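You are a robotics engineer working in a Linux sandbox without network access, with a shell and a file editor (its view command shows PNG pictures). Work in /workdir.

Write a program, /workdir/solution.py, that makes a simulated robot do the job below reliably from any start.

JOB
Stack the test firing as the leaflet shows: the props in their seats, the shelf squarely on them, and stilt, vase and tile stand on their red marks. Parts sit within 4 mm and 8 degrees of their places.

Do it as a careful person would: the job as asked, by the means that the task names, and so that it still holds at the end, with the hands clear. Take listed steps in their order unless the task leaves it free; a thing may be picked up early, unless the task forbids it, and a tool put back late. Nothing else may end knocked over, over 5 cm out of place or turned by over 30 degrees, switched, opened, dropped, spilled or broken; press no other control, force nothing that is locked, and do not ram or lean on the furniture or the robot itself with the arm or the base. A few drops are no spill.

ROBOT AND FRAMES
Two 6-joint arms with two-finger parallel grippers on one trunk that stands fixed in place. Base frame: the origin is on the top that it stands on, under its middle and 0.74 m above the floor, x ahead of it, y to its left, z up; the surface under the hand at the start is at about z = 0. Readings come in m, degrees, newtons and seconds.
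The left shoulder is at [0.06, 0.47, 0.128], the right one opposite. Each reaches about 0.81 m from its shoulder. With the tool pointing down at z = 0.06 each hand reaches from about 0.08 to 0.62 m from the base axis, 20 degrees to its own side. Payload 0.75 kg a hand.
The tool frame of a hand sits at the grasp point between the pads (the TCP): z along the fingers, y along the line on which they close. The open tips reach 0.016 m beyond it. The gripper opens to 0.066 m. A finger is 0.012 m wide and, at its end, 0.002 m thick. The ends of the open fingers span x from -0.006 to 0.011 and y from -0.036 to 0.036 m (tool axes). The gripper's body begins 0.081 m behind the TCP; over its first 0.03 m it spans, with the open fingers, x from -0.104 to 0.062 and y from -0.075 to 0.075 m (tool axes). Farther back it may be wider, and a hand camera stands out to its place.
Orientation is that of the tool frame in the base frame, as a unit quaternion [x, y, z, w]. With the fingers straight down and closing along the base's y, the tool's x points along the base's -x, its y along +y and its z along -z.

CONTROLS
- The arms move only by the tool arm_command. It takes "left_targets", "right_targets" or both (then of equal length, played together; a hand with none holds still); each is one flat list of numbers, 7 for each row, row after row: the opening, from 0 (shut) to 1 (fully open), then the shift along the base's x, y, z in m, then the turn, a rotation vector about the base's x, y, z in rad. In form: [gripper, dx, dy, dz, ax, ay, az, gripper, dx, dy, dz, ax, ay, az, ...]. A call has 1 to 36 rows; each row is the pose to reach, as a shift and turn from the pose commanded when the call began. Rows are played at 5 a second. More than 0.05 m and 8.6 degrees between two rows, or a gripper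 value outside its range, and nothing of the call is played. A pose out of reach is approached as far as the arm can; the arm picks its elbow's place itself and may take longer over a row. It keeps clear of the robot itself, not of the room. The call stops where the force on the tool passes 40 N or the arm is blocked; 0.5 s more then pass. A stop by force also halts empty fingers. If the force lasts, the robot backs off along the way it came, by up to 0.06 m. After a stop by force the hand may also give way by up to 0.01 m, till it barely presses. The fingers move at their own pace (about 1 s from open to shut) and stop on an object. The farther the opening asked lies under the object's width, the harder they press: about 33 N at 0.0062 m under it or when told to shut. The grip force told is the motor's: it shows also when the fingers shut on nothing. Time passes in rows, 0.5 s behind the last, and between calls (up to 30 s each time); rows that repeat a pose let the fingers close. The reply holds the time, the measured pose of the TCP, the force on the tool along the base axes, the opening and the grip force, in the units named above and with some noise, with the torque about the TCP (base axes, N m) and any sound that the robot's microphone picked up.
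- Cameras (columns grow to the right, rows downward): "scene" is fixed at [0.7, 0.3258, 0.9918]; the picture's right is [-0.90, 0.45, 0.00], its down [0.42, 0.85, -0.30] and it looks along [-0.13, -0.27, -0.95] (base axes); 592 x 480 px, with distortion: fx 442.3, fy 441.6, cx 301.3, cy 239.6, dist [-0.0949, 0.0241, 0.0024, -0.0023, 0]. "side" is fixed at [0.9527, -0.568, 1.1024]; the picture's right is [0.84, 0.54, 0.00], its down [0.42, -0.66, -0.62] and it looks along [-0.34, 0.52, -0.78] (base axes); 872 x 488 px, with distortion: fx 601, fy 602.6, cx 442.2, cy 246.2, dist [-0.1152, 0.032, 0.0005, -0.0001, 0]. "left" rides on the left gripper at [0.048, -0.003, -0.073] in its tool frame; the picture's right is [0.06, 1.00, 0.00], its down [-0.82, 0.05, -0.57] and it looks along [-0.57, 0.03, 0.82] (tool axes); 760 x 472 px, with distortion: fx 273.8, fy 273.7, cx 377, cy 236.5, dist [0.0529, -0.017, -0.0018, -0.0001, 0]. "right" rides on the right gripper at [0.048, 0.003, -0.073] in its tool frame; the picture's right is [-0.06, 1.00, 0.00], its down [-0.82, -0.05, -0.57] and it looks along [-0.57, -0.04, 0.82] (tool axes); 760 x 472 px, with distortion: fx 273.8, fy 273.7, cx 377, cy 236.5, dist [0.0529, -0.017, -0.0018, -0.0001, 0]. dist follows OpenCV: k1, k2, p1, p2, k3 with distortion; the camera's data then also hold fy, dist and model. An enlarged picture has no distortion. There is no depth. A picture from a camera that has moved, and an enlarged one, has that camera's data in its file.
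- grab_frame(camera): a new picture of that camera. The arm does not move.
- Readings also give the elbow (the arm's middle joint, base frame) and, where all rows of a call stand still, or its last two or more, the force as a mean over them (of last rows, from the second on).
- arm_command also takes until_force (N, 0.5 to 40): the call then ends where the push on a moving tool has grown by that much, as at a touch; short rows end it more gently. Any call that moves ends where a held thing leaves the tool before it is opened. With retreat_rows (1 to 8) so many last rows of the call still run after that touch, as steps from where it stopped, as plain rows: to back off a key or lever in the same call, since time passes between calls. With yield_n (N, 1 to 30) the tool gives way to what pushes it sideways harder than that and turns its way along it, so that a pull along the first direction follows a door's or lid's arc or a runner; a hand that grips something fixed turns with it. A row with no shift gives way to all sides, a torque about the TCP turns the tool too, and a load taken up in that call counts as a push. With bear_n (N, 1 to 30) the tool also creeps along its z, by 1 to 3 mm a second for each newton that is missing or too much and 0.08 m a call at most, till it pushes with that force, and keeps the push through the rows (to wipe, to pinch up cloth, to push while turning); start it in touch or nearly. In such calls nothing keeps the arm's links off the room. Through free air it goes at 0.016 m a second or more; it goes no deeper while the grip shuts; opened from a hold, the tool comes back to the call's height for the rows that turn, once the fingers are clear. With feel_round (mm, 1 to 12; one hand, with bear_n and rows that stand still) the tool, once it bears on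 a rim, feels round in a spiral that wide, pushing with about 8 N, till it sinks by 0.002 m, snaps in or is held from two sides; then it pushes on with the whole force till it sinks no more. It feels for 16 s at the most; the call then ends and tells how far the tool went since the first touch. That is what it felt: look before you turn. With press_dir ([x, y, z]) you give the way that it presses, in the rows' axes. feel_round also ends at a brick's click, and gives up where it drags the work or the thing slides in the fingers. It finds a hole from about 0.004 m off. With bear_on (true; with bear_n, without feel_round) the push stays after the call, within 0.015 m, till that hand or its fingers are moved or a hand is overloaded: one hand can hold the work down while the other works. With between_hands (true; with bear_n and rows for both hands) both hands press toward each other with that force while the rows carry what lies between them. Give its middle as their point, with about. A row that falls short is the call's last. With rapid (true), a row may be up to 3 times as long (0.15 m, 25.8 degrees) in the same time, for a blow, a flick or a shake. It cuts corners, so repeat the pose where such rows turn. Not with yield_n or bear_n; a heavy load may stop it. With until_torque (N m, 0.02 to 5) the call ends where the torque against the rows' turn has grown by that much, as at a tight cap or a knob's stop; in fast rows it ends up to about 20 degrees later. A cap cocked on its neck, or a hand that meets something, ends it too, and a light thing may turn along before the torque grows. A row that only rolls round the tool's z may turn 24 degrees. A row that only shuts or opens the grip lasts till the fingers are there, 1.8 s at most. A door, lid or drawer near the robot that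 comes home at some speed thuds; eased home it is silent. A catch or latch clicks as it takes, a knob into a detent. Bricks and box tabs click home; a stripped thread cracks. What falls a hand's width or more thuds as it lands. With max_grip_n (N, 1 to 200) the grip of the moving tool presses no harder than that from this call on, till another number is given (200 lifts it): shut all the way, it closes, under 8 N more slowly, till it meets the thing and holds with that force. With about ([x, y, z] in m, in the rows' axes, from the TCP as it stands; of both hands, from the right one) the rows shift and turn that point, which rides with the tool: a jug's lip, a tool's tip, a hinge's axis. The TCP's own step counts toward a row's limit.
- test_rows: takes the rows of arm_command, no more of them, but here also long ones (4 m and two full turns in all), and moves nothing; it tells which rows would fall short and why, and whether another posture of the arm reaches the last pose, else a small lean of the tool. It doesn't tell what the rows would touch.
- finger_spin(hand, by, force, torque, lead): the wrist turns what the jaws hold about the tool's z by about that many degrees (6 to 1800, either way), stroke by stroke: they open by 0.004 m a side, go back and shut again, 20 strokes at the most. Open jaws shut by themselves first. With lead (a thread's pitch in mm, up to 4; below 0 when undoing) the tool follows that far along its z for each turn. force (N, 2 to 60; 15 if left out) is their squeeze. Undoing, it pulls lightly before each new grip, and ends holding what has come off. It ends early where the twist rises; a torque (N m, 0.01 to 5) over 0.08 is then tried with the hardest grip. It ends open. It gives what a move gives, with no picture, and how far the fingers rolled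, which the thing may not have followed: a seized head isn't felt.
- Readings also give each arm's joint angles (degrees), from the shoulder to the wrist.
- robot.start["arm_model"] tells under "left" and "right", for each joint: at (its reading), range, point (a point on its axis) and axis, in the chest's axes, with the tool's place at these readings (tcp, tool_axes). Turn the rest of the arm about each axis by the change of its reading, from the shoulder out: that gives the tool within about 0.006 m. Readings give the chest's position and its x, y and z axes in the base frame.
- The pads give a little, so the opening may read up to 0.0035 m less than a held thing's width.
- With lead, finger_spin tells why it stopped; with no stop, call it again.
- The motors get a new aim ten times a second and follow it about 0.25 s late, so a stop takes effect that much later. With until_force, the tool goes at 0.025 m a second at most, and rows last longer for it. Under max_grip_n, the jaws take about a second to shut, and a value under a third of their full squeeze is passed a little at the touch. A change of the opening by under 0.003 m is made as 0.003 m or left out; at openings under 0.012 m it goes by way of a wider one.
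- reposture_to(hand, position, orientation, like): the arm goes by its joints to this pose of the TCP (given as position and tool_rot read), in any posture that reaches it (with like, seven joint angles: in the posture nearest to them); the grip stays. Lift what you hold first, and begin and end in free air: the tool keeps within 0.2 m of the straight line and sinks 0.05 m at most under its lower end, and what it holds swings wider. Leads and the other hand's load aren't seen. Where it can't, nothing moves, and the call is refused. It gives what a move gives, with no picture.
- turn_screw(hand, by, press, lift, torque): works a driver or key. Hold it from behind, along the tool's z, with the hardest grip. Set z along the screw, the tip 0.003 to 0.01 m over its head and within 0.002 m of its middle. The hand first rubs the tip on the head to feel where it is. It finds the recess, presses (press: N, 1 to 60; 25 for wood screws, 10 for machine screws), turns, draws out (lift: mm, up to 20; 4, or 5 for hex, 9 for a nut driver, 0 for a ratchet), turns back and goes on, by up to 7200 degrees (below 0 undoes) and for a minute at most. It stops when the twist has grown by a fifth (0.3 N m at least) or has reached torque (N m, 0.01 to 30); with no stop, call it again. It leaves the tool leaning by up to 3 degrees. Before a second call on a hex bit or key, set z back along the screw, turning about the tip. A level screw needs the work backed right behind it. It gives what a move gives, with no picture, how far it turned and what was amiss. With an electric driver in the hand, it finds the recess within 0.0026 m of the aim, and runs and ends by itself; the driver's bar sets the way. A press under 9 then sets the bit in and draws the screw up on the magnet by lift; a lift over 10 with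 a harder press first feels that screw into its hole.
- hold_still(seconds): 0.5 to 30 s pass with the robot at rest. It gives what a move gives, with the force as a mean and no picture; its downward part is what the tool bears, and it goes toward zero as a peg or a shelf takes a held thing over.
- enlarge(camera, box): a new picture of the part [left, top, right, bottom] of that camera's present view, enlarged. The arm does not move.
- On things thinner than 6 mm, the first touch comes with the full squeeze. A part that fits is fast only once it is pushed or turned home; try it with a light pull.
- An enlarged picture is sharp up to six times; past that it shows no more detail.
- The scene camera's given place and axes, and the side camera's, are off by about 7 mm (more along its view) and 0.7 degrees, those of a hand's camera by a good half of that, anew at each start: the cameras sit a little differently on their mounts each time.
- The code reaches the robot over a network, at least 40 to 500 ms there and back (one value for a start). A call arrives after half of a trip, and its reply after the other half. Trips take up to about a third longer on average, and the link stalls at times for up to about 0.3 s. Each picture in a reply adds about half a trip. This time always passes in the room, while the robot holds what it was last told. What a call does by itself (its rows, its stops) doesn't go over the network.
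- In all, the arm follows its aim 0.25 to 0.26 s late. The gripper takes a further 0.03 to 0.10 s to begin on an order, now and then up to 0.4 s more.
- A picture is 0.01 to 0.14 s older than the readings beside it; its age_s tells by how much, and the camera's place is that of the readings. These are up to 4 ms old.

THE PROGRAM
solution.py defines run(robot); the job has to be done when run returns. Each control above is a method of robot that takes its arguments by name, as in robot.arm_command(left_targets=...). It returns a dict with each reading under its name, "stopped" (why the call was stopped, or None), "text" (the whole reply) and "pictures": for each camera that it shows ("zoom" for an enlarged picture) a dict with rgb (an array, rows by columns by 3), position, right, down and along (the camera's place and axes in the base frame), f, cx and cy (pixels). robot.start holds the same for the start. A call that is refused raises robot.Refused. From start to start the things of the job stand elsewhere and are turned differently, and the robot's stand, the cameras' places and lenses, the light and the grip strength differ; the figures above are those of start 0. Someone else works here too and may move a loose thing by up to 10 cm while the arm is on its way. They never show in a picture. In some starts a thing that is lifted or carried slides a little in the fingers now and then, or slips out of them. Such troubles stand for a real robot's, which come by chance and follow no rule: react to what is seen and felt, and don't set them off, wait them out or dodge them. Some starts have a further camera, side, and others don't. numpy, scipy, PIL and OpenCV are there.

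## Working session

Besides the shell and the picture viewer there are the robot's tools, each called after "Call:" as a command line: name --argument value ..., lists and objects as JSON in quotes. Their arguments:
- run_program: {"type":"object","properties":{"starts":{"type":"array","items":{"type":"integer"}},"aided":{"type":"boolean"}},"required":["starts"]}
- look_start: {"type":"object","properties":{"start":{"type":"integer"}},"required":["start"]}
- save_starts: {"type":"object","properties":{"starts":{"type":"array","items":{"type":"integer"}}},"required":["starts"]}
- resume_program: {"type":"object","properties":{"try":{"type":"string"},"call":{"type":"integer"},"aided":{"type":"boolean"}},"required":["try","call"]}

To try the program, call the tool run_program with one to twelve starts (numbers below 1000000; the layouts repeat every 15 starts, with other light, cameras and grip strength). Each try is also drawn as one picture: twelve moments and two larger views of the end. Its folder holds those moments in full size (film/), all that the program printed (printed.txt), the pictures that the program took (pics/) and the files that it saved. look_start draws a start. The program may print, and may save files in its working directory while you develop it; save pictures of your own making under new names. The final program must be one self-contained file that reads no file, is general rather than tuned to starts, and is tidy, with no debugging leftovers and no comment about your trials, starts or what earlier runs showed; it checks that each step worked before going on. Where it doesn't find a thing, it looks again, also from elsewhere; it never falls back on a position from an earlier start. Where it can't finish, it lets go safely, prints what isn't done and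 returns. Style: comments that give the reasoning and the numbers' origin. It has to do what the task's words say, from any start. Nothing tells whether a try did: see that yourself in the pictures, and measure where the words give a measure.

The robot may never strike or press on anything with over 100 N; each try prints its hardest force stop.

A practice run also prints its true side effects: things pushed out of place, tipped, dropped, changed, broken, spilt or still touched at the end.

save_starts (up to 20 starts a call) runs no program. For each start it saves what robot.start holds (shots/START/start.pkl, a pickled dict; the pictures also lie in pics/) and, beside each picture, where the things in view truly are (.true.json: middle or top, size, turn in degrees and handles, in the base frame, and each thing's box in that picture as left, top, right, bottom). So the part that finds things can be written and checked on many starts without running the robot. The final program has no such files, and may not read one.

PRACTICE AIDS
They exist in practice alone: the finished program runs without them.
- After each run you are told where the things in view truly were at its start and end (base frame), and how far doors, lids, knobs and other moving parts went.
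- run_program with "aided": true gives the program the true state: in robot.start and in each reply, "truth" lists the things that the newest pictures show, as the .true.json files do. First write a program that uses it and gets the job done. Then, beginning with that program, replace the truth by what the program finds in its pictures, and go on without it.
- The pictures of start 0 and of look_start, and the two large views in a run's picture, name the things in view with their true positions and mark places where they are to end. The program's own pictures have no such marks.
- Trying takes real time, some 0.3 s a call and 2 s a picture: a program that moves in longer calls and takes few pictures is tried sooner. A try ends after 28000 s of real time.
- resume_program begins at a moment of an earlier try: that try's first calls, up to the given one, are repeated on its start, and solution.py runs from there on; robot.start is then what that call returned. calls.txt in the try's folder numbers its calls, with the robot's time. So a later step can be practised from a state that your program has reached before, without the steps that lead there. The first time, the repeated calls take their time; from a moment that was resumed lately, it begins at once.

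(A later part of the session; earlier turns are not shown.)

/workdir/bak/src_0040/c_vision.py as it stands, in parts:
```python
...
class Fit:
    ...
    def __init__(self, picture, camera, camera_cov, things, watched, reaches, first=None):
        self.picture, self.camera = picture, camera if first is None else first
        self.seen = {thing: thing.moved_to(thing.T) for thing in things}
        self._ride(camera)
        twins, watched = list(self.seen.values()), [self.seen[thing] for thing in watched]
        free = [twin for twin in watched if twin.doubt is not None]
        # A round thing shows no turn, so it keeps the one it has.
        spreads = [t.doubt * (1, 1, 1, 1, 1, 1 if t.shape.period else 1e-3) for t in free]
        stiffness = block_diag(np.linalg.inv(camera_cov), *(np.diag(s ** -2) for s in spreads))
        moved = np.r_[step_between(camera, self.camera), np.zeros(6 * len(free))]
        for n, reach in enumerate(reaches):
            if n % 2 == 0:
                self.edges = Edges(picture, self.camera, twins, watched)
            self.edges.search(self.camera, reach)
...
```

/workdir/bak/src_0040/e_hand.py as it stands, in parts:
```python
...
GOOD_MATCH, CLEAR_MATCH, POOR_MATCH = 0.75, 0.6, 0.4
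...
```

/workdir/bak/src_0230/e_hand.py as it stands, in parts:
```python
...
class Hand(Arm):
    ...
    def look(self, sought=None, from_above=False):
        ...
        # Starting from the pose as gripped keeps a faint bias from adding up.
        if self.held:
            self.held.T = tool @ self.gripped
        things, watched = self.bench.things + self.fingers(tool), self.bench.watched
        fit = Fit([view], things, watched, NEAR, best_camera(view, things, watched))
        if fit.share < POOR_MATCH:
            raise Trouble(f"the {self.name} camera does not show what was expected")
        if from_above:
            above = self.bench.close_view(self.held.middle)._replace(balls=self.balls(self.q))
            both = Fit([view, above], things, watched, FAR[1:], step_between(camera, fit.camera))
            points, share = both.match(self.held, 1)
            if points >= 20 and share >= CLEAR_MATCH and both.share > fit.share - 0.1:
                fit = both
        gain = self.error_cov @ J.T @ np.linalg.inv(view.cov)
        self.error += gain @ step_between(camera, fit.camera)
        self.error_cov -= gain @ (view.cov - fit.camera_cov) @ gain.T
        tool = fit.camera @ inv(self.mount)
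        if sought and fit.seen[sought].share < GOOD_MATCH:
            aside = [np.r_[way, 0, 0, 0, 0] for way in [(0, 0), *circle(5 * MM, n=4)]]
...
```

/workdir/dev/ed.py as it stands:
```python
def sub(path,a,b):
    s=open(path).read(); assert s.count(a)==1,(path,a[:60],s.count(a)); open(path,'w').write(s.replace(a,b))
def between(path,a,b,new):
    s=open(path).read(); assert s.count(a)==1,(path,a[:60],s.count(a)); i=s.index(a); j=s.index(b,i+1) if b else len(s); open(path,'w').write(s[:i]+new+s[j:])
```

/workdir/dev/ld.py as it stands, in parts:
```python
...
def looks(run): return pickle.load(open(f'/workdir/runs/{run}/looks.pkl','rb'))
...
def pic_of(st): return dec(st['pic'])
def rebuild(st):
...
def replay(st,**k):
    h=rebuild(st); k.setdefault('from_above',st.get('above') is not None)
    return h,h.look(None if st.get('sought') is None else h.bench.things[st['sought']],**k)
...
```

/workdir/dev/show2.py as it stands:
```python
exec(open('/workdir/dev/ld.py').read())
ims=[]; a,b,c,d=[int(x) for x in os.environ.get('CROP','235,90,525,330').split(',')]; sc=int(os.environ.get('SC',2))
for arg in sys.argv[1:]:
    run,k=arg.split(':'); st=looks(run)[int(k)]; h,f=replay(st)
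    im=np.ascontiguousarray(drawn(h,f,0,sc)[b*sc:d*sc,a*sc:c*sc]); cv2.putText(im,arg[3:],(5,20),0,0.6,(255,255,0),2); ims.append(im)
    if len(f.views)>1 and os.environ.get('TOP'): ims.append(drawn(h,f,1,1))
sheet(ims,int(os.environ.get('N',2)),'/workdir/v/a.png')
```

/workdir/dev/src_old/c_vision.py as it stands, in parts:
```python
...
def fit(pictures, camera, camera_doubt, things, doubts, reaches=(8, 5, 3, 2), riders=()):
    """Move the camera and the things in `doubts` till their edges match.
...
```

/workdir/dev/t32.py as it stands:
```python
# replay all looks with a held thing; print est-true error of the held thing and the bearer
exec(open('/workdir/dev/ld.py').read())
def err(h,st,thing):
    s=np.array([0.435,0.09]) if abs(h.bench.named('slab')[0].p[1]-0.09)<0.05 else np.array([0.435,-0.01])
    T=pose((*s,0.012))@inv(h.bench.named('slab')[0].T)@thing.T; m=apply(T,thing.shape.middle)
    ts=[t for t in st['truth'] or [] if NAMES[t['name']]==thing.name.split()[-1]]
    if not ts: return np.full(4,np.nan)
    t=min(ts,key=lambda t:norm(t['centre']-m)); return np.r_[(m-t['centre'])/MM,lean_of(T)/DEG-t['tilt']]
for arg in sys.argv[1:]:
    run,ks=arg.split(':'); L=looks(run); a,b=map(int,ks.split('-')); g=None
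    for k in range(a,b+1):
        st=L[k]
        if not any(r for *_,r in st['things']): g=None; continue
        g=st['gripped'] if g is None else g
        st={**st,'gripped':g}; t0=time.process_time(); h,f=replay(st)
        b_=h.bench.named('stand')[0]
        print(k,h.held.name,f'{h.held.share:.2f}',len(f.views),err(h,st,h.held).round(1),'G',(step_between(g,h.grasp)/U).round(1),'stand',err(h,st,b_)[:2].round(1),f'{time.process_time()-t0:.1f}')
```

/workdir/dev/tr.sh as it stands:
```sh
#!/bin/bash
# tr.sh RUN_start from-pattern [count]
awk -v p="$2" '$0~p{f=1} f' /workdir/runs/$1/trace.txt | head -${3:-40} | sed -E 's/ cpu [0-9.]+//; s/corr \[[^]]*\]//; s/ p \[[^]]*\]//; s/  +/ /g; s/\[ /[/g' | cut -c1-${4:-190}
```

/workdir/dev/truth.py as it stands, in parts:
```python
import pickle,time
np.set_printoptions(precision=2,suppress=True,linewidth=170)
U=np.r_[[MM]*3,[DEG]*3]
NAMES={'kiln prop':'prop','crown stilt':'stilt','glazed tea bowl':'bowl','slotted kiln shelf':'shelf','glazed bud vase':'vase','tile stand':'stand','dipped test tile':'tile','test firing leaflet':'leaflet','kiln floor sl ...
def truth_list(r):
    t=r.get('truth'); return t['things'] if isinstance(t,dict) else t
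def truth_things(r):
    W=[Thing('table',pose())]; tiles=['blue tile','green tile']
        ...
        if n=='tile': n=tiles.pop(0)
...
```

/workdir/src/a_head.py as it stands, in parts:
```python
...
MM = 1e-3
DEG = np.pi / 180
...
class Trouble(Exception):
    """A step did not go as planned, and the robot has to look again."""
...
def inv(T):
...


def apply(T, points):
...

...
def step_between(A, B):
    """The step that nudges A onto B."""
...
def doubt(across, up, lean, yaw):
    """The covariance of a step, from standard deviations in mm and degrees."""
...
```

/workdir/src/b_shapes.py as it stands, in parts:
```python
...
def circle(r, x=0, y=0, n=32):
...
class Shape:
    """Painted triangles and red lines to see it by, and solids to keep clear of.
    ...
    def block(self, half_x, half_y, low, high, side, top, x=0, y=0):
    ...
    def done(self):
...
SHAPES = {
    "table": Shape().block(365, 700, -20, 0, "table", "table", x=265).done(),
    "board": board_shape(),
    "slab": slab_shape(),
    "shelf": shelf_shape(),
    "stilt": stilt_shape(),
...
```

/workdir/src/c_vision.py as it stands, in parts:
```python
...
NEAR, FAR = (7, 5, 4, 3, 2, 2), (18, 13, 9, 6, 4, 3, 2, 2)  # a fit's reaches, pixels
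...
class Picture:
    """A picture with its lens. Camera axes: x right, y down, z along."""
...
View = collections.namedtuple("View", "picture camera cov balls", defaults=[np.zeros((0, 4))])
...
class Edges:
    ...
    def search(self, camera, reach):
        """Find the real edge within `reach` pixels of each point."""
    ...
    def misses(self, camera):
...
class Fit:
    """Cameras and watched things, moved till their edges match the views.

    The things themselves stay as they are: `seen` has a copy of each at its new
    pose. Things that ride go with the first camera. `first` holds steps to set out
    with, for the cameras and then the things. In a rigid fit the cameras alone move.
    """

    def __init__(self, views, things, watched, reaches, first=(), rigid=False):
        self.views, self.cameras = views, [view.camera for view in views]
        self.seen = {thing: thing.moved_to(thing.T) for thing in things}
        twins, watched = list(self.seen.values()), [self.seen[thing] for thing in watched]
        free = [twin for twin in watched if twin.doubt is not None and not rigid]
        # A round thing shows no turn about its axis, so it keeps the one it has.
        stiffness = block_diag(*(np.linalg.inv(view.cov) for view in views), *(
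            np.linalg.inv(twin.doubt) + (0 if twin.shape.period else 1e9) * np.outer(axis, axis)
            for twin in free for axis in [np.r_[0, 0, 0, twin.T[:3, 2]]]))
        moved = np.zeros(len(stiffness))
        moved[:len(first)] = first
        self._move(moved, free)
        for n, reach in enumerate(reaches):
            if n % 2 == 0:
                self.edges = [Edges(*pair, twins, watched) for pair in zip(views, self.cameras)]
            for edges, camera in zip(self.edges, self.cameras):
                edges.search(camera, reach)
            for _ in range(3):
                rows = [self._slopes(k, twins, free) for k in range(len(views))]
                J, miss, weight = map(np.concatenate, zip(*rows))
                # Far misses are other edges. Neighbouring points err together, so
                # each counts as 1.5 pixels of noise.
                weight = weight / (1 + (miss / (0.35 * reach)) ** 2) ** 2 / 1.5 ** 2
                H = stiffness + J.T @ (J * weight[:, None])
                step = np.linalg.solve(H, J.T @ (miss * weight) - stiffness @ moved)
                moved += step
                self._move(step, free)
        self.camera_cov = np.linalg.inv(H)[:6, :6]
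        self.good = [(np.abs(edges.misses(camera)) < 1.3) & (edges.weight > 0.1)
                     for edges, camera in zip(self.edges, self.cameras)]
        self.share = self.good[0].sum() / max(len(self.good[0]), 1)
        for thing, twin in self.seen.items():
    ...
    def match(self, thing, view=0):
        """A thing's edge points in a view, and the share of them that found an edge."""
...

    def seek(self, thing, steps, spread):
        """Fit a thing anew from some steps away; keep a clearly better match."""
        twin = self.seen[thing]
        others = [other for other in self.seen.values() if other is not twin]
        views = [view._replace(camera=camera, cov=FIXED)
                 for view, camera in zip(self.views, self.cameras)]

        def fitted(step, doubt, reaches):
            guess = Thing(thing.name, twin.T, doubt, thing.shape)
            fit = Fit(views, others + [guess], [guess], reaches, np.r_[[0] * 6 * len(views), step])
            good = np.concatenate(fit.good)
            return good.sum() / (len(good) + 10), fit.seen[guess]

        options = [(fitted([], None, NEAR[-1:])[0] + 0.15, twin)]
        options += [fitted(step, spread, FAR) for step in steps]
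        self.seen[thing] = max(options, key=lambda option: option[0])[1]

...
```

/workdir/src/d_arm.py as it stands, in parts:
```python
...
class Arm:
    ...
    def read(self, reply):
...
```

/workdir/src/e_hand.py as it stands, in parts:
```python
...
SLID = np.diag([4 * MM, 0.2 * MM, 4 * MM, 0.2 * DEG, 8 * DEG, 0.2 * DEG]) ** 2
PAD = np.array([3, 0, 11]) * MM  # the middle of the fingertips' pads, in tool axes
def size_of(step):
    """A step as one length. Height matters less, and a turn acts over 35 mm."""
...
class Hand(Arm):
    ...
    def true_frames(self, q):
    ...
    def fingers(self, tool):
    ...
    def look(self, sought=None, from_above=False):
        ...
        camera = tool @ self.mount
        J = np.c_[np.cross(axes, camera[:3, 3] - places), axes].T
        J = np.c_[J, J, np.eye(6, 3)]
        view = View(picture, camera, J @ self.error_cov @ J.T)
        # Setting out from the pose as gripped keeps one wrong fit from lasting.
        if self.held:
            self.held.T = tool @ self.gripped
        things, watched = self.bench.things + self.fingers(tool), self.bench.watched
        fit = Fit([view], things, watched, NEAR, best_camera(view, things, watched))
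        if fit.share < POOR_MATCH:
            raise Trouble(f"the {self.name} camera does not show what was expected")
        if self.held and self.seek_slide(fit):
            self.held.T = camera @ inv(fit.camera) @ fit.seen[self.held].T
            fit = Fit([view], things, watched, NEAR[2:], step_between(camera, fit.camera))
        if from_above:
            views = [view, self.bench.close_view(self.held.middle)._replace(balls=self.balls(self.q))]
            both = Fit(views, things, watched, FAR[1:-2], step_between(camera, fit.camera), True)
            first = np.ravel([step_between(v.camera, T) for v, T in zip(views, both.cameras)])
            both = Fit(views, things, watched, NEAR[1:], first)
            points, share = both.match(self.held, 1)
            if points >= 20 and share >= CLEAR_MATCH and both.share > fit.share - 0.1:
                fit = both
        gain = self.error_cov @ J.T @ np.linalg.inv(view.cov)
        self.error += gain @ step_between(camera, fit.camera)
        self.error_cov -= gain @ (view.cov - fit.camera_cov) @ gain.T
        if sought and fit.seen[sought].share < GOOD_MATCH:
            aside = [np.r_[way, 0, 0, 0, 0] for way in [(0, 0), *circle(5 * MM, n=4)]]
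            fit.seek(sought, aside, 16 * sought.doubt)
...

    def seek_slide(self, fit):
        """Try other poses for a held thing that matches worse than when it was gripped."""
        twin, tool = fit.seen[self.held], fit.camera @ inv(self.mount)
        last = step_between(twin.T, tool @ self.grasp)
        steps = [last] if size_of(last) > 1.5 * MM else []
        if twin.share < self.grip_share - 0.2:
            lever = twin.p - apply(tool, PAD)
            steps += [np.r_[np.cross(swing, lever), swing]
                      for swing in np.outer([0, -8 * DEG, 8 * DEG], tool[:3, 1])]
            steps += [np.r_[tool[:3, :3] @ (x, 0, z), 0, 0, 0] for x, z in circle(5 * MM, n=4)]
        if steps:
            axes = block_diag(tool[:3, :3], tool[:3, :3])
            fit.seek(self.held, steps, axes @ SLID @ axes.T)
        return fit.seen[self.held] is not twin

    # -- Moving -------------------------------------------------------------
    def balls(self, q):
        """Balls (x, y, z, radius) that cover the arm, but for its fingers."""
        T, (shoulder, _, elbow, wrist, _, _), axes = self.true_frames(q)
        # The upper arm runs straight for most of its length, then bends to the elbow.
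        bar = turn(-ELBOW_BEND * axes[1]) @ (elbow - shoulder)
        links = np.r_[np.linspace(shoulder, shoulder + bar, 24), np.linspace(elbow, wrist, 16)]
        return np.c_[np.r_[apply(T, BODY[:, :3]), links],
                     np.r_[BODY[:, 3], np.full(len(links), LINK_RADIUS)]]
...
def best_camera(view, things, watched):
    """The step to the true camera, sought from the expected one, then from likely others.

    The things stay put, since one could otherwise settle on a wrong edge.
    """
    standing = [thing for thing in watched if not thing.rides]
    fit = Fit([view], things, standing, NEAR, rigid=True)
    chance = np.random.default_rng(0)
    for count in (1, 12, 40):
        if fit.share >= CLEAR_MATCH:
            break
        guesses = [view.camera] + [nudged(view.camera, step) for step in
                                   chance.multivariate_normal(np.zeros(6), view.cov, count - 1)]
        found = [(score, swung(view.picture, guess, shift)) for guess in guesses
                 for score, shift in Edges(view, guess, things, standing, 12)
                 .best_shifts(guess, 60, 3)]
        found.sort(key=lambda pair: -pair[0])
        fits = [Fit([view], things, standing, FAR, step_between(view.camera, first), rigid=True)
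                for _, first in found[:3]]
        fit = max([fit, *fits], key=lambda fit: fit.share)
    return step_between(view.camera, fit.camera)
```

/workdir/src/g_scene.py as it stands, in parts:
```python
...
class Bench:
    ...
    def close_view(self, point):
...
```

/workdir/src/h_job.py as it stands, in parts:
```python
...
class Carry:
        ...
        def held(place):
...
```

```bash
cd /workdir; python - <<'E'
exec(open('dev/ed.py').read())
p='src/c_vision.py'
sub(p,'''    with, for the cameras and then the things. In a rigid fit the cameras alone move.
    """

    def __init__(self, views, things, watched, reaches, first=(), rigid=False):''','''    with, for the cameras and then the things. Standing things stay put till the
    reach is down to `loose_within`, since they might settle on a neighbour's edge.
    """

    def __init__(self, views, things, watched, reaches, first=(), loose_within=np.inf):''')
sub(p,"if twin.doubt is not None and not rigid]","if twin.doubt is not None]")
sub(p,'''        moved = np.zeros(len(stiffness))
''','''        firm = np.diag(np.repeat([0] * len(views) + [1e14 * (not twin.rides) for twin in free], 6))
        moved = np.zeros(len(stiffness))
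''')
sub(p,"H = stiffness + J.T @ (J * weight[:, None])","H = stiffness + firm * (reach > loose_within) + J.T @ (J * weight[:, None])")
sub(p,'''    def seek(self, thing, steps, spread):
        """Fit a thing anew from some steps away; keep a clearly better match."""''','''    def seek(self, thing, steps, spread, margin=0.15):
        """Fit a thing anew from some steps away; keep a match that is better by a margin."""''')
sub(p,"NEAR[-1:])[0] + 0.15, twin)]","NEAR[-1:])[0] + margin, twin)]")
p='src/e_hand.py'
between(p,'''            views = [view, self.bench.close_view''','''            points, share = both.match''','''            above = self.bench.close_view(self.held.middle)._replace(balls=self.balls(self.q))
            both = Fit([view, above], things, watched, FAR[1:], step_between(camera, fit.camera), 4)
''')
between(p,'''    def seek_slide(self, fit):''','''    # -- Moving -------''','''    def seek_slide(self, fit):
        """Try the held thing's last pose, and new ones if it matches far worse than it did."""
        before, tool = fit.seen[self.held], fit.camera @ inv(self.mount)
        axes = block_diag(tool[:3, :3], tool[:3, :3])
        last = step_between(before.T, tool @ self.grasp)
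        if size_of(last) > 1.5 * MM:
            fit.seek(self.held, [last], axes @ SLID @ axes.T, 0.02)
        if fit.seen[self.held].share < self.grip_share - 0.15:
            lever = fit.seen[self.held].p - apply(tool, PAD)
            steps = [np.r_[np.cross(swing, lever), swing]
                     for swing in np.outer([0, -8 * DEG, 8 * DEG], tool[:3, 1])]
            steps += [axes @ (x, 0, z, 0, 0, 0) for x, z in circle(5 * MM, n=4)]
            fit.seek(self.held, steps, axes @ SLID @ axes.T)
        return fit.seen[self.held] is not before

''')
sub(p,'''    """The step to the true camera, sought from the expected one, then from likely others.

    The things stay put, since one could otherwise settle on a wrong edge.
    """''','''    """The step to the true camera, sought from the expected one, then from likely others."""''')
sub(p,"standing, NEAR, rigid=True)","standing, NEAR, loose_within=0)")
sub(p,"step_between(view.camera, first), rigid=True)","step_between(view.camera, first), 0)")
E
grep -n "rigid" src/*.py dev/*.py | cut -c1-120; sed -i "s/st={\*\*st,'gripped':g}; t0=time.process_time(); h,f=replay(st)/st={**st,'gripped':g,'grasp':g if g is st['gripped'] else h.grasp}; t0=time.process_time(); h,f=replay(st)/" dev/t32.py; export OMP_NUM_THREADS=1; python dev/t32.py 032_start4:29-34 032_start1:77-84 032_start3:76-83
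```

```text
30 prop 0.79 1 [ 0.  -0.5 -1.3  1.5] G [ 0.7  0.1  2.7 -0.1  1.1 -0. ] stand [ 0.1 -0.2] 1.2
31 prop 0.81 1 [ 0.2  0.9 -1.2  0.1] G [-1.1  0.1  2.6 -0.1 -0.5 -0. ] stand [ 0.1 -0.2] 0.8
32 prop 0.81 1 [ 0.3 -0.4 -1.3 -0.8] G [ 0.4 -0.1  2.6  0.   0.8  0. ] stand [ 0.1 -0.2] 1.2
33 prop 0.79 1 [-0.   0.2 -1.3 -1. ] G [ 0.5 -0.   2.7  0.   0.9 -0. ] stand [ 0.1 -0.2] 1.0
34 prop 0.77 1 [ 0.8  0.2 -1.2  0.1] G [-0.5  0.1  2.6 -0.1 -0.  -0. ] stand [ 0.1 -0.2] 1.0
78 green tile 0.80 2 [ 0.1  0.6 -0.9  0. ] G [-0.  -0.1 -0.2 -0.  -0.1  0.1] stand [-0.2  0.1] 0.9
79 green tile 0.83 2 [-0.4  0.5 -0.7 -0.5] G [-0.1 -0.1  0.1 -0.   0.   0.1] stand [-0.1  0.3] 0.6
80 green tile 0.67 1 [-0.6  1.   2.3 -1.7] G [ 0.1 -0.1 -0.  -0.2 -0.  -0. ] stand [-0.8  0.6] 0.9
81 green tile 0.90 1 [-0.2 -2.5  2.   3.4] G [ 1.  -0.   0.4 -0.4 -5.4 -0.2] stand [-0.4  1.7] 1.2
82 green tile 0.93 1 [-1.1 -3.5  2.2  2.1] G [ 1.8  0.1 -0.8 -0.4 -4.  -0.2] stand [-2.4  2. ] 1.2
83 green tile 0.98 1 [-0.6 -3.7  2.7  1.8] G [ 1.9  0.1 -0.9 -0.3 -3.6 -0.1] stand [0.1 2.6] 1.1
84 green tile 0.81 1 [ 0.4 -4.6  2.2  2.6] G [ 1.7  0.1 -1.2 -0.3 -4.3 -0.2] stand [0.  2.6] 1.1
77 green tile 0.80 1 [-0.8  2.5  2.  -0.1] G [-0.  0.  0. -0.  0. -0.] stand [-0.4  0.3] 1.1
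78 green tile 0.82 1 [-0.9  2.3  2.2  0.1] G [ 0.  -0.   0.   0.  -0.  -0.1] stand [-0.5  0.2] 1.4
79 green tile 0.89 1 [-0.5  2.7  2.4  0.1] G [-0.  -0.   0.   0.  -0.  -0.1] stand [-0.  -0.1] 1.4
80 green tile 0.86 1 [-0.   2.7  1.7  0.2] G [-0.  -0.  -0.  -0.   0.  -0.1] stand [-0.   0.9] 1.1
81 green tile 0.84 1 [-0.4  2.2  1.9 -0.7] G [ 0. -0. -0.  0. -0. -0.] stand [0.1 0.5] 1.0
82 green tile 0.82 1 [ 0.4  3.2  2.  -0.6] G [ 0.  -0.   0.  -0.  -0.  -0.1] stand [0.2 0.4] 1.0
```

```bash
cd /workdir; python - <<'E'
exec(open('dev/ed.py').read())
p='src/e_hand.py'
between(p,'''        fit = Fit([view], things, watched, NEAR, best_camera''','''            points, share = both.match''','''
        def fitted(views, reaches, first):
            fit = Fit(views, things, watched, reaches, first, NEAR[0])
            if not (self.held and self.seek_slide(fit)):
                return fit
            self.held.T = camera @ inv(fit.camera) @ fit.seen[self.held].T
            return Fit(views, things, watched, NEAR, step_between(camera, fit.camera), NEAR[2])

        fit = fitted([view], NEAR, best_camera(view, things, watched))
        if fit.share < POOR_MATCH:
            raise Trouble(f"the {self.name} camera does not show what was expected")
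        if from_above:
            above = self.bench.close_view(self.held.middle)._replace(balls=self.balls(self.q))
            both = fitted([view, above], FAR[1:], step_between(camera, fit.camera))
''')
sub(p,"fit = Fit(views, things, watched, reaches, first, NEAR[0])","fit = Fit(views, things, watched, reaches, first, NEAR[2] if views[1:] else NEAR[0])")
sub(p,'''        if fit.seen[self.held].share < self.grip_share - 0.15:
''','''        points, share = fit.match(self.held, -1)
        if fit.seen[self.held].share < self.grip_share - 0.15 or points >= 20 and share < CLEAR_MATCH:
''')
E
export OMP_NUM_THREADS=1; python dev/t32.py 032_start1:77-84 032_start0:75-90
```

```text
78 green tile 0.80 2 [ 0.1  0.6 -0.9  0. ] G [-0.  -0.1 -0.2 -0.  -0.1  0.1] stand [-0.2  0.1] 0.8
79 green tile 0.83 2 [-0.4  0.5 -0.7 -0.5] G [-0.1 -0.1  0.1 -0.   0.   0.1] stand [-0.1  0.3] 0.8
80 green tile 0.90 2 [ 0.2  0.1 -0.2 -1.2] G [ 2.8 -0.2  1.2 -0.2  0.8  0.2] stand [-0.2  3.2] 2.1
81 green tile 0.93 1 [-0.  -2.7  1.8  3.4] G [ 1.  -0.   0.4 -0.4 -5.4 -0.2] stand [-0.2  3.2] 2.6
82 green tile 0.83 2 [-0.6  0.9 -0.1 -1.4] G [ 2.2 -0.1  2.6 -0.7 -0.3 -0.2] stand [-2.4  2. ] 2.4
83 green tile 0.97 2 [-0.5  0.2  0.6  0.5] G [ 3.3 -0.   1.  -0.6  2.6 -0.2] stand [0.  3.2] 1.9
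84 green tile 0.90 2 [ 0.4 -0.1 -0.4  0.1] G [ 3.4 -0.1  1.4 -0.6  2.3 -0.3] stand [-0.3  3.2] 2.6
78 green tile 0.87 1 [-0.   2.7  2.5 -0.6] G [-0.  -0.1 -0.  -0.  -0.  -0.2] stand [-0.  0.] 1.0
79 green tile 0.85 1 [ 0.2  2.8  2.4 -0.6] G [-0.  -0.1 -0.   0.1 -0.  -0.1] stand [0.1 0.1] 0.8
80 green tile 0.87 1 [-0.4  2.1  2.1  0.2] G [-0.  -0.1 -0.   0.  -0.  -0.1] stand [0.1 0. ] 0.8
81 green tile 0.87 1 [-0.5  2.8  2.2  0.2] G [-0.  -0.1 -0.   0.1 -0.  -0.1] stand [ 0.3 -0.1] 0.8
82 green tile 0.87 1 [0.2 2.8 2.1 0.2] G [-0.  -0.1 -0.   0.  -0.  -0.2] stand [-0.6  0.7] 0.9
83 green tile 0.87 1 [0.1 2.7 2.1 0.2] G [-0.  -0.1 -0.   0.1 -0.  -0.1] stand [-0.3  0.5] 0.9
84 green tile 0.84 1 [0.1 3.5 1.7 0.2] G [ 0.  -0.1 -0.   0.1 -0.  -0.1] stand [0.  0.7] 1.0
85 green tile 0.88 1 [0.2 3.1 1.7 0.1] G [-0.  -0.1 -0.   0.1  0.  -0. ] stand [-0.4  0.5] 0.9
86 green tile 0.84 1 [-0.2  2.8  1.9  0.1] G [-0.  -0.1 -0.   0.1 -0.  -0. ] stand [0.1 1.1] 1.2
87 green tile 0.88 1 [0.5 3.  1.9 0.4] G [-0.  -0.1 -0.   0.1  0.  -0.1] stand [0.1 1.2] 1.2
```

```bash
cd /workdir; dev/tr.sh 032_start0 "CARRY green" 24 170 | grep -v "^ slide"; dev/tr.sh 032_start3 "CARRY green" 18 170 | grep -v "^ slide";  dev/tr.sh 032_start4 "CARRY green" 18 170 | grep -v "^ slide"; CROP=130,20,630,340 SC=1 N=2 python dev/show2.py 032_start0:75 032_start0:77 032_start0:78 032_start0:79
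```

```text
CARRY green tile left cost 3.0 tilt 30 w 7 call 317 t 584
 fingers 25 -> 24.6 moved [-1.8 1.3 0.6 0.11 -0. 0. ] F [-0.5 1.2 1. ]
 travel left [55.31 46.32 47.91 20.91 61.87 -37.46] miss [-0.27 0.56 -2.32 0.25 0.23 -0.21] w 24.6 F [-5.8 8.2 -0.8]
 look#75 t600 l sh 0.93 | green tile 46 0.96 e [-0.2 0.2 -0.1] -0.2 tl 0 
 look#76 t602 l sh 0.76 | green tile 56 0.86 e [-0.2 0.3 -0.1] -0.8 tl 0 
 fingers 0 -> 5.7 moved [-0.7 -0.7 0.3 -0.42 0.21 -0.13] F [2.5 -4. 1.2]
 look#77 t609 l sh 0.79 | green tile 32 0.75 e [-0.4 0.7 -0.1] -0.4 tl 1 
 PUT call 329
 travel left [30.33 26.32 64.9 29.5 74.49 -61.33] miss [-1.68 -1.23 -0.15 -0.1 -0.02 0.03] w 5.7 F [9. -6. 1.3]
 look#78 t618 l sh 0.90 1V | green tile 53 0.87 e [-0.1 2.8 2.5] -0.1 tl 1 off [-3.2 -0.3 24.4 -0.2 0.4 0. ] B e [-0.1 -0. 0. ] -0.1 tl 0 
 look#79 t622 l sh 0.92 1V | green tile 53 0.87 e [0.1 2.9 2.4] -0.2 tl 1 off [-1.1 -1.4 21.4 -0.4 0.1 -0. ] B e [0. 0.1 0. ] -0.2 tl 0 
 look#80 t626 l sh 0.91 1V | green tile 53 0.87 e [-0.5 2.2 2.1] -0.4 tl 0 off [-0.7 -1. 22.1 -0.2 0. -0.2] B e [0.1 0.1 0. ] -0.2 tl 0 
CARRY green tile left cost 1.3 tilt 30 w 7 call 307 t 662
 fingers 25 -> 24.8 moved [-2.6 -0.1 -0.2 0. -0.23 -0. ] F [1.1 0.2 0. ]
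 travel left [57.52 48.2 44.72 15.37 62.12 -37.46] miss [1.02 0.28 1.84 -0.3 -0.08 0.3 ] w 24.8 F [-3.7 5.8 0.9]
 look#74 t680 l sh 0.88 | green tile 55 0.98 e [-0.3 -1. 0.2] 0.0 tl 0 
 look#75 t685 l sh 0.83 | green tile 65 0.88 e [-0.2 -1.2 0.2] -0.3 tl 0 
 fingers 0 -> 5.8 moved [0.3 -0.5 -0.1 -0.18 -0.18 -0.04] F [-1.3 3.9 0.9]
 look#76 t690 l sh 0.80 | green tile 46 0.78 e [0.2 -0.7 0.2] -0.8 tl 0 
 PUT call 318
 travel left [32.88 27.37 63.92 23.89 73.55 -61.86] miss [0.12 -1.84 0.05 0.14 0.42 -0.47] w 5.8 F [9.7 -6.5 1. ]
 look#77 t700 l sh 0.87 1V | green tile 56 0.82 e [-0.8 2.5 1.9] -0.6 tl 1 off [-1.8 0.3 23.9 0.2 0.9 -0.5] B e [-0.4 0.3 0. ] -0.1 tl 0 
 look#78 t704 l sh 0.86 1V | green tile 56 0.82 e [-0.9 2.2 2.1] -0.3 tl 0 off [-0.4 -1. 23.1 -0. -0.1 -0.2] B e [-0.5 0.2 0. ] -0.1 tl 0 
CARRY green tile left cost 3.0 tilt 30 w 7 call 473 t 974
 fingers 25 -> 24.6 moved [-1.9 0.4 0.4 -0.11 -0.23 -0. ] F [-0.1 0.8 0.2]
 travel left [55.35 46.33 47.69 20.46 62.02 -40.12] miss [-0.85 -0.21 -3.91 -0.18 -0.08 -0.16] w 24.6 F [0.8 -1.1 2. ]
 look#102 t992 l sh 0.79 | green tile 45 0.89 e [-0.6 0.8 -0. ] -0.4 tl 0 
 look#103 t997 l sh 0.70 | green tile 50 0.96 e [-0.7 1. -0. ] -1.2 tl 0 
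 fingers 0 -> 5.9 moved [-0.1 -0.4 0.5 -0.02 -0.02 -0.08] F [-7.6 10.5 0.5]
 look#104 t1002 l sh 0.66 | green tile 29 0.90 e [-0.8 0.8 -0. ] -1.2 tl 0 
 PUT call 484
 travel left [30.75 26.7 64.26 28.7 73.99 -63.7 ] miss [-1.5 -1.32 -1.11 0.12 0.1 -0.61] w 5.9 F [9.7 -5.6 1.6]
 look#105 t1011 l sh 0.89 1V | green tile 53 0.98 e [-1.1 0.8 0. ] -1.5 tl 0 off [-2. -3.4 24. -0.3 0.3 -0.5] B e [-0.2 0.1 0. ] -0.1 tl 0 
 look#106 t1015 l sh 0.91 1V | green tile 53 0.92 e [-0.3 0.8 0.5] -1.0 tl 0 off [0.7 0.4 21.5 -0. 0.2 0. ] B e [-0.1 0.4 0. ] -0.0 tl 0 
```

View /workdir/v/a.png

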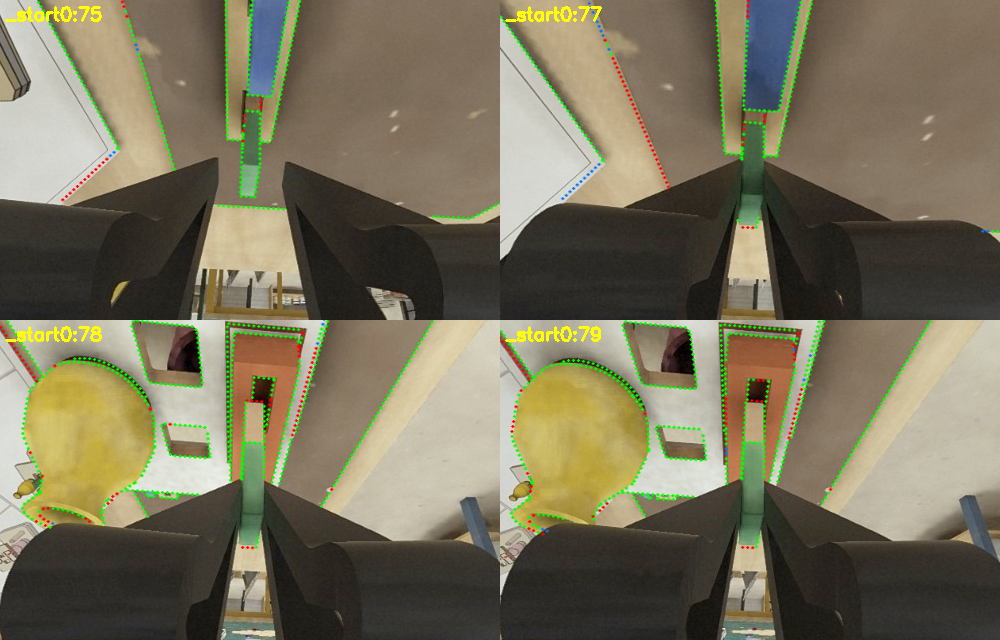

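```bash
cd /workdir; cat > dev/t34.py <<'E'
exec(open('/workdir/dev/ld.py').read())
w0=Bench.watched
for arg in sys.argv[1:]:
    run,k=arg.split(':'); st=looks(run)[int(k)]
    Bench.watched=w0; h,f=replay(st)
    Bench.watched=property(lambda b:[t for t in b.things[1:] if t.name!='leaflet']); h2,f2=replay(st)
    print(arg,f'{f.share:.2f} {f2.share:.2f}',(step_between(h.tool,h2.tool)/U).round(1),'sd',(np.sqrt(np.diag(f2.camera_cov))/U).round(2),[(t.name,t.points,round(t.share,2)) for t in h2.bench.watched if t.points])
E
export OMP_NUM_THREADS=1; python dev/t34.py 032_start0:75 032_start0:76 032_start0:77 032_start3:74 032_start3:75 032_start3:76 032_start4:104 | sed 's/np.float64//g; s/  */ /g'
```

```text
032_start0:75 0.92 0.92 [ 0.1 0.4 0.7 -0. 0.2 0.2] sd [0.24 0.54 0.33 0.11 0.08 0.14] [('board', 165, (0.9)), ('green tile', 47, (0.89)), ('blue tile', 56, (1.0))]
032_start0:76 0.74 0.78 [-0.1 0.5 1.1 -0. 0.2 0.1] sd [0.18 0.49 0.29 0.11 0.08 0.14] [('board', 154, (0.8)), ('green tile', 53, (0.94)), ('blue tile', 48, (0.56))]
032_start0:77 0.78 0.79 [ 0. -0.3 -0.2 -0. -0. 0. ] sd [0.16 0.45 0.33 0.13 0.1 0.14] [('board', 149, (0.72)), ('green tile', 32, (0.78)), ('blue tile', 57, (0.96))]
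032_start3:74 0.88 0.79 [0.2 0.8 0.8 0. 0.2 0.2] sd [0.27 0.6 0.39 0.11 0.11 0.21] [('board', 137, (0.76)), ('green tile', 55, (0.93)), ('blue tile', 25, (0.68))]
032_start3:75 0.79 0.76 [-0.1 1.1 1.4 0.1 0.2 -0. ] sd [0.19 0.52 0.28 0.11 0.09 0.17] [('board', 134, (0.73)), ('green tile', 63, (0.87)), ('blue tile', 37, (0.65))]
032_start3:76 0.81 0.78 [-0. -0.1 -0.1 -0. -0. -0. ] sd [0.15 0.43 0.27 0.13 0.09 0.15] [('board', 128, (0.72)), ('green tile', 46, (0.83)), ('blue tile', 36, (0.92))]
032_start4:104 0.67 0.75 [ 0.1 -0.2 0. -0.1 0. 0.1] sd [0.15 0.41 0.25 0.12 0.08 0.11] [('board', 178, (0.8)), ('green tile', 28, (0.89)), ('blue tile', 66, (0.56))]
```

```bash
cd /workdir; export OMP_NUM_THREADS=1; CROP=0,0,760,330 SC=2 N=1 python dev/show2.py 032_start3:76 032_start0:77; python -c "
from PIL import Image; print(Image.open('/workdir/v/a.png').size)"
```

```text
(1520, 1320)
```

View /workdir/v/a.png

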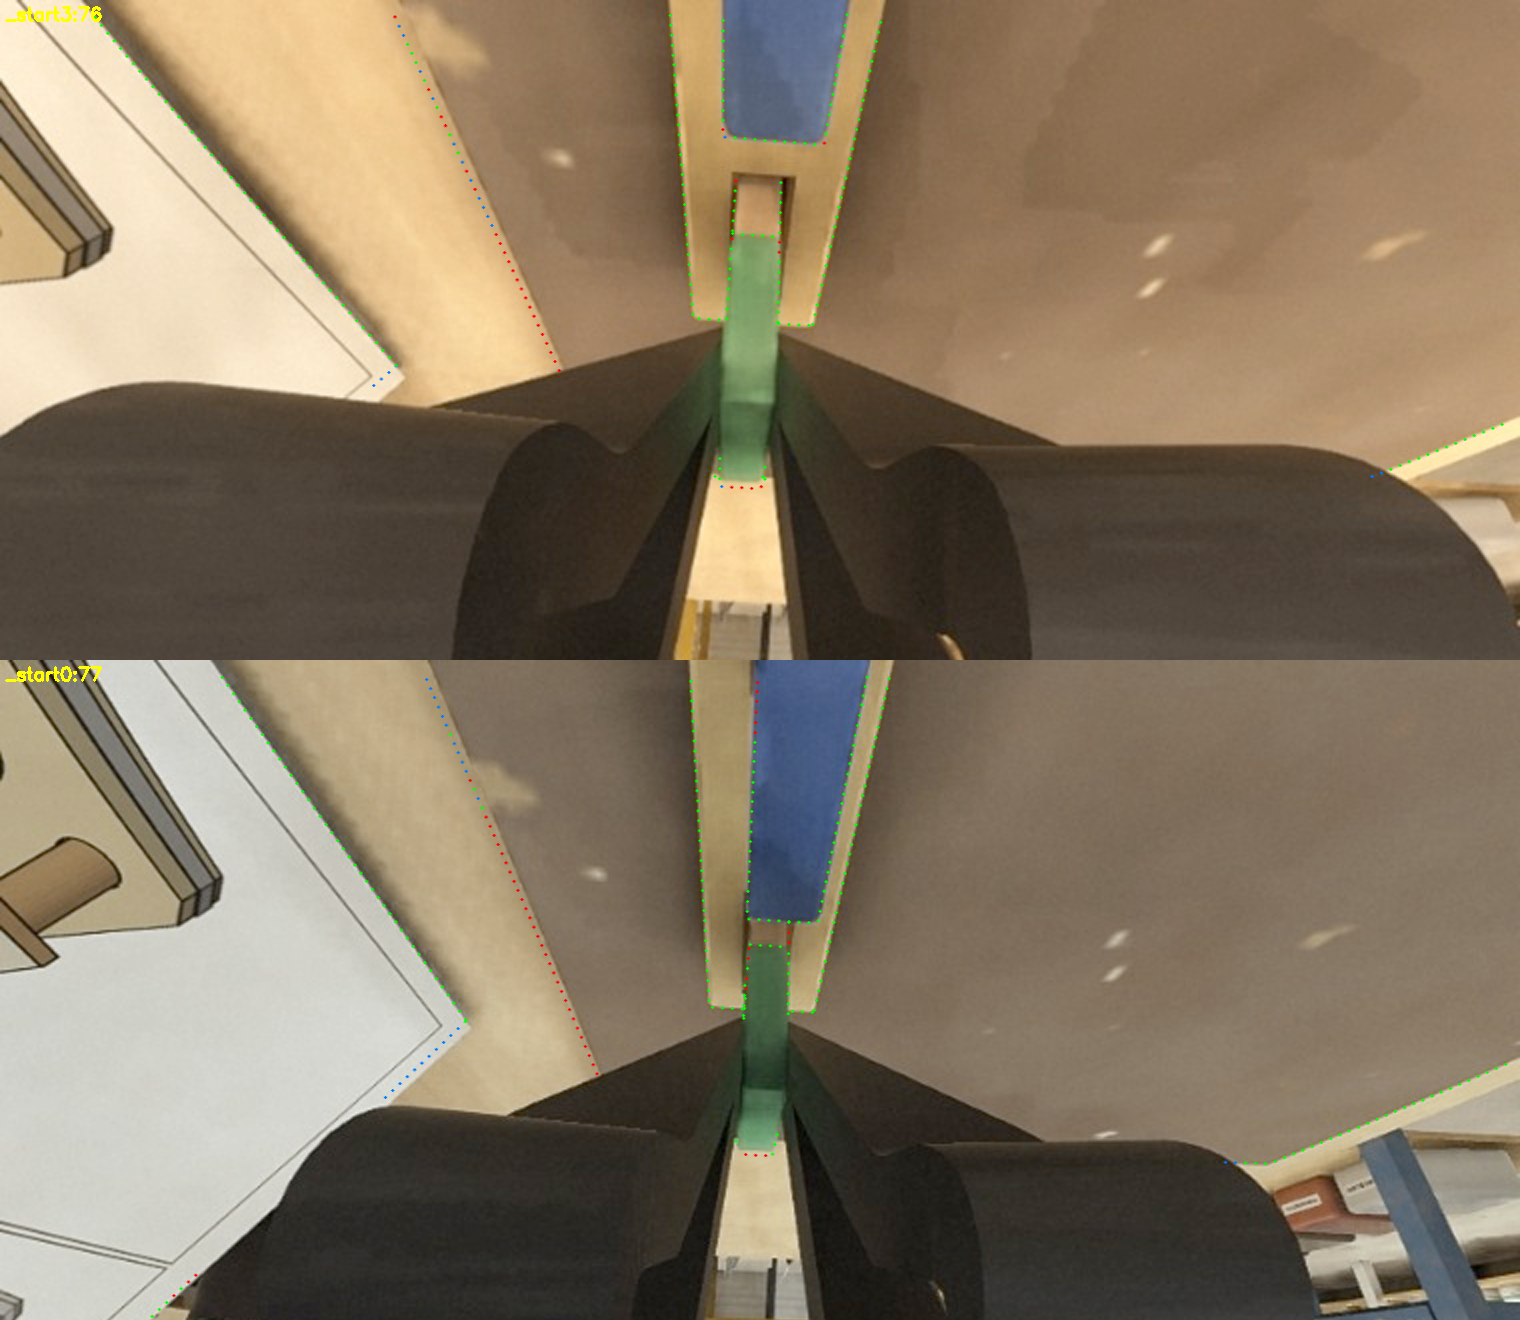

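```bash
cd /workdir; cat > dev/t35.py <<'E'
exec(open('/workdir/dev/ld.py').read())
from multiprocessing import Pool
Bench.watched=property(lambda b:[t for t in b.things[1:] if t.name!='leaflet'])
S=[]
for run in ['031_start2','031_start7','032_start0','032_start1','032_start3','032_start4','032_start10']:
    for st in looks(run):
        if st['sought'] is not None and 'tile' in st['things'][st['sought']][0] and st['things'][st['sought']][1][2,3]<0.03:
            st.setdefault('gs',.85); S.append(st)
S=S[::2]; print(len(S))
def mk(P):
    bx,by,hx,hy,x,y,h=P
    shape=Shape().block(bx,by,0,12,"table","board"); shape.block(hx,hy,12,h,"wood","wood",x=x,y=y)
    for yy in (180,290): shape.block(47.5,6,12,42,"wood","wood",x=-62.5,y=yy)
    SHAPES['board']=shape.done()
def one(a):
    P,i=a; mk(P); st=S[i]; h=rebuild(st); pic=Picture(pic_of(st)); tool,places,axes=h.true_frames(h.q); cam=tool@h.mount
    J=np.c_[np.cross(axes,cam[:3,3]-places),axes].T; J=np.c_[J,J,np.eye(6,3)]
    view=View(pic,cam,J@h.error_cov@J.T+doubt(2,2,.3,.3)); th=h.bench.things+h.fingers(tool)
    f=Fit([view],th,h.bench.watched,(13,9,9,7,7,5,5),best_camera(view,th,h.bench.watched)); e=f.edges[0]; e.search(f.camera,4)
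    m=np.where(e.weight>0.1,np.minimum(e.misses(f.camera)**2,4),4); return m.mean()
P=np.array([139.1,338.9,12.6,49.5,-85,-180,26.]); N='bx by hx hy x y h'.split()
with Pool(2) as pool:
    cost=lambda P:np.mean(pool.map(one,[(P,i) for i in range(len(S))]))
    c0=cost(P); print(round(c0,3))
    for j,d in [(2,.3),(0,.6),(4,.5),(6,.5),(3,.5),(1,.8),(2,.2),(0,.4)]:
        cs=[cost(P+np.eye(7)[j]*d*k) for k in (-1,1)]; cur=cs[0]-2*c0+cs[1]
        k=np.clip((cs[0]-cs[1])/(2*cur),-2,2) if cur>0 else 2*np.sign(cs[0]-cs[1])
        c=cost(P+np.eye(7)[j]*d*k)
        if c<c0: P[j]+=d*k; c0=c
        print(N[j],np.round(cs,3),P,round(c0,3),flush=True)
E
export OMP_NUM_THREADS=1; time python dev/t35.py
```

```text
21
0.58
hx [0.77 0.53] [ 139.1   338.9    12.84   49.5   -85.   -180.     26.  ] 0.527
bx [0.5  0.62] [ 138.59  338.9    12.84   49.5   -85.   -180.     26.  ] 0.499
x [0.52 0.54] [ 138.59  338.9    12.84   49.5   -85.   -180.     26.  ] 0.499
h [0.49 0.55] [ 138.59  338.9    12.84   49.5   -85.   -180.     25.69] 0.49
hy [0.5  0.49] [ 138.59  338.9    12.84   49.5   -85.   -180.     25.69] 0.49
by [0.49 0.49] [ 138.59  338.9    12.84   49.5   -85.   -180.     25.69] 0.49
hx [0.52 0.56] [ 138.59  338.9    12.8    49.5   -85.   -180.     25.69] 0.488
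bx [0.5  0.52] [ 138.59  338.9    12.8    49.5   -85.   -180.     25.69] 0.488
real	1m25.111s
user	2m32.679s
sys	0m2.977s
```

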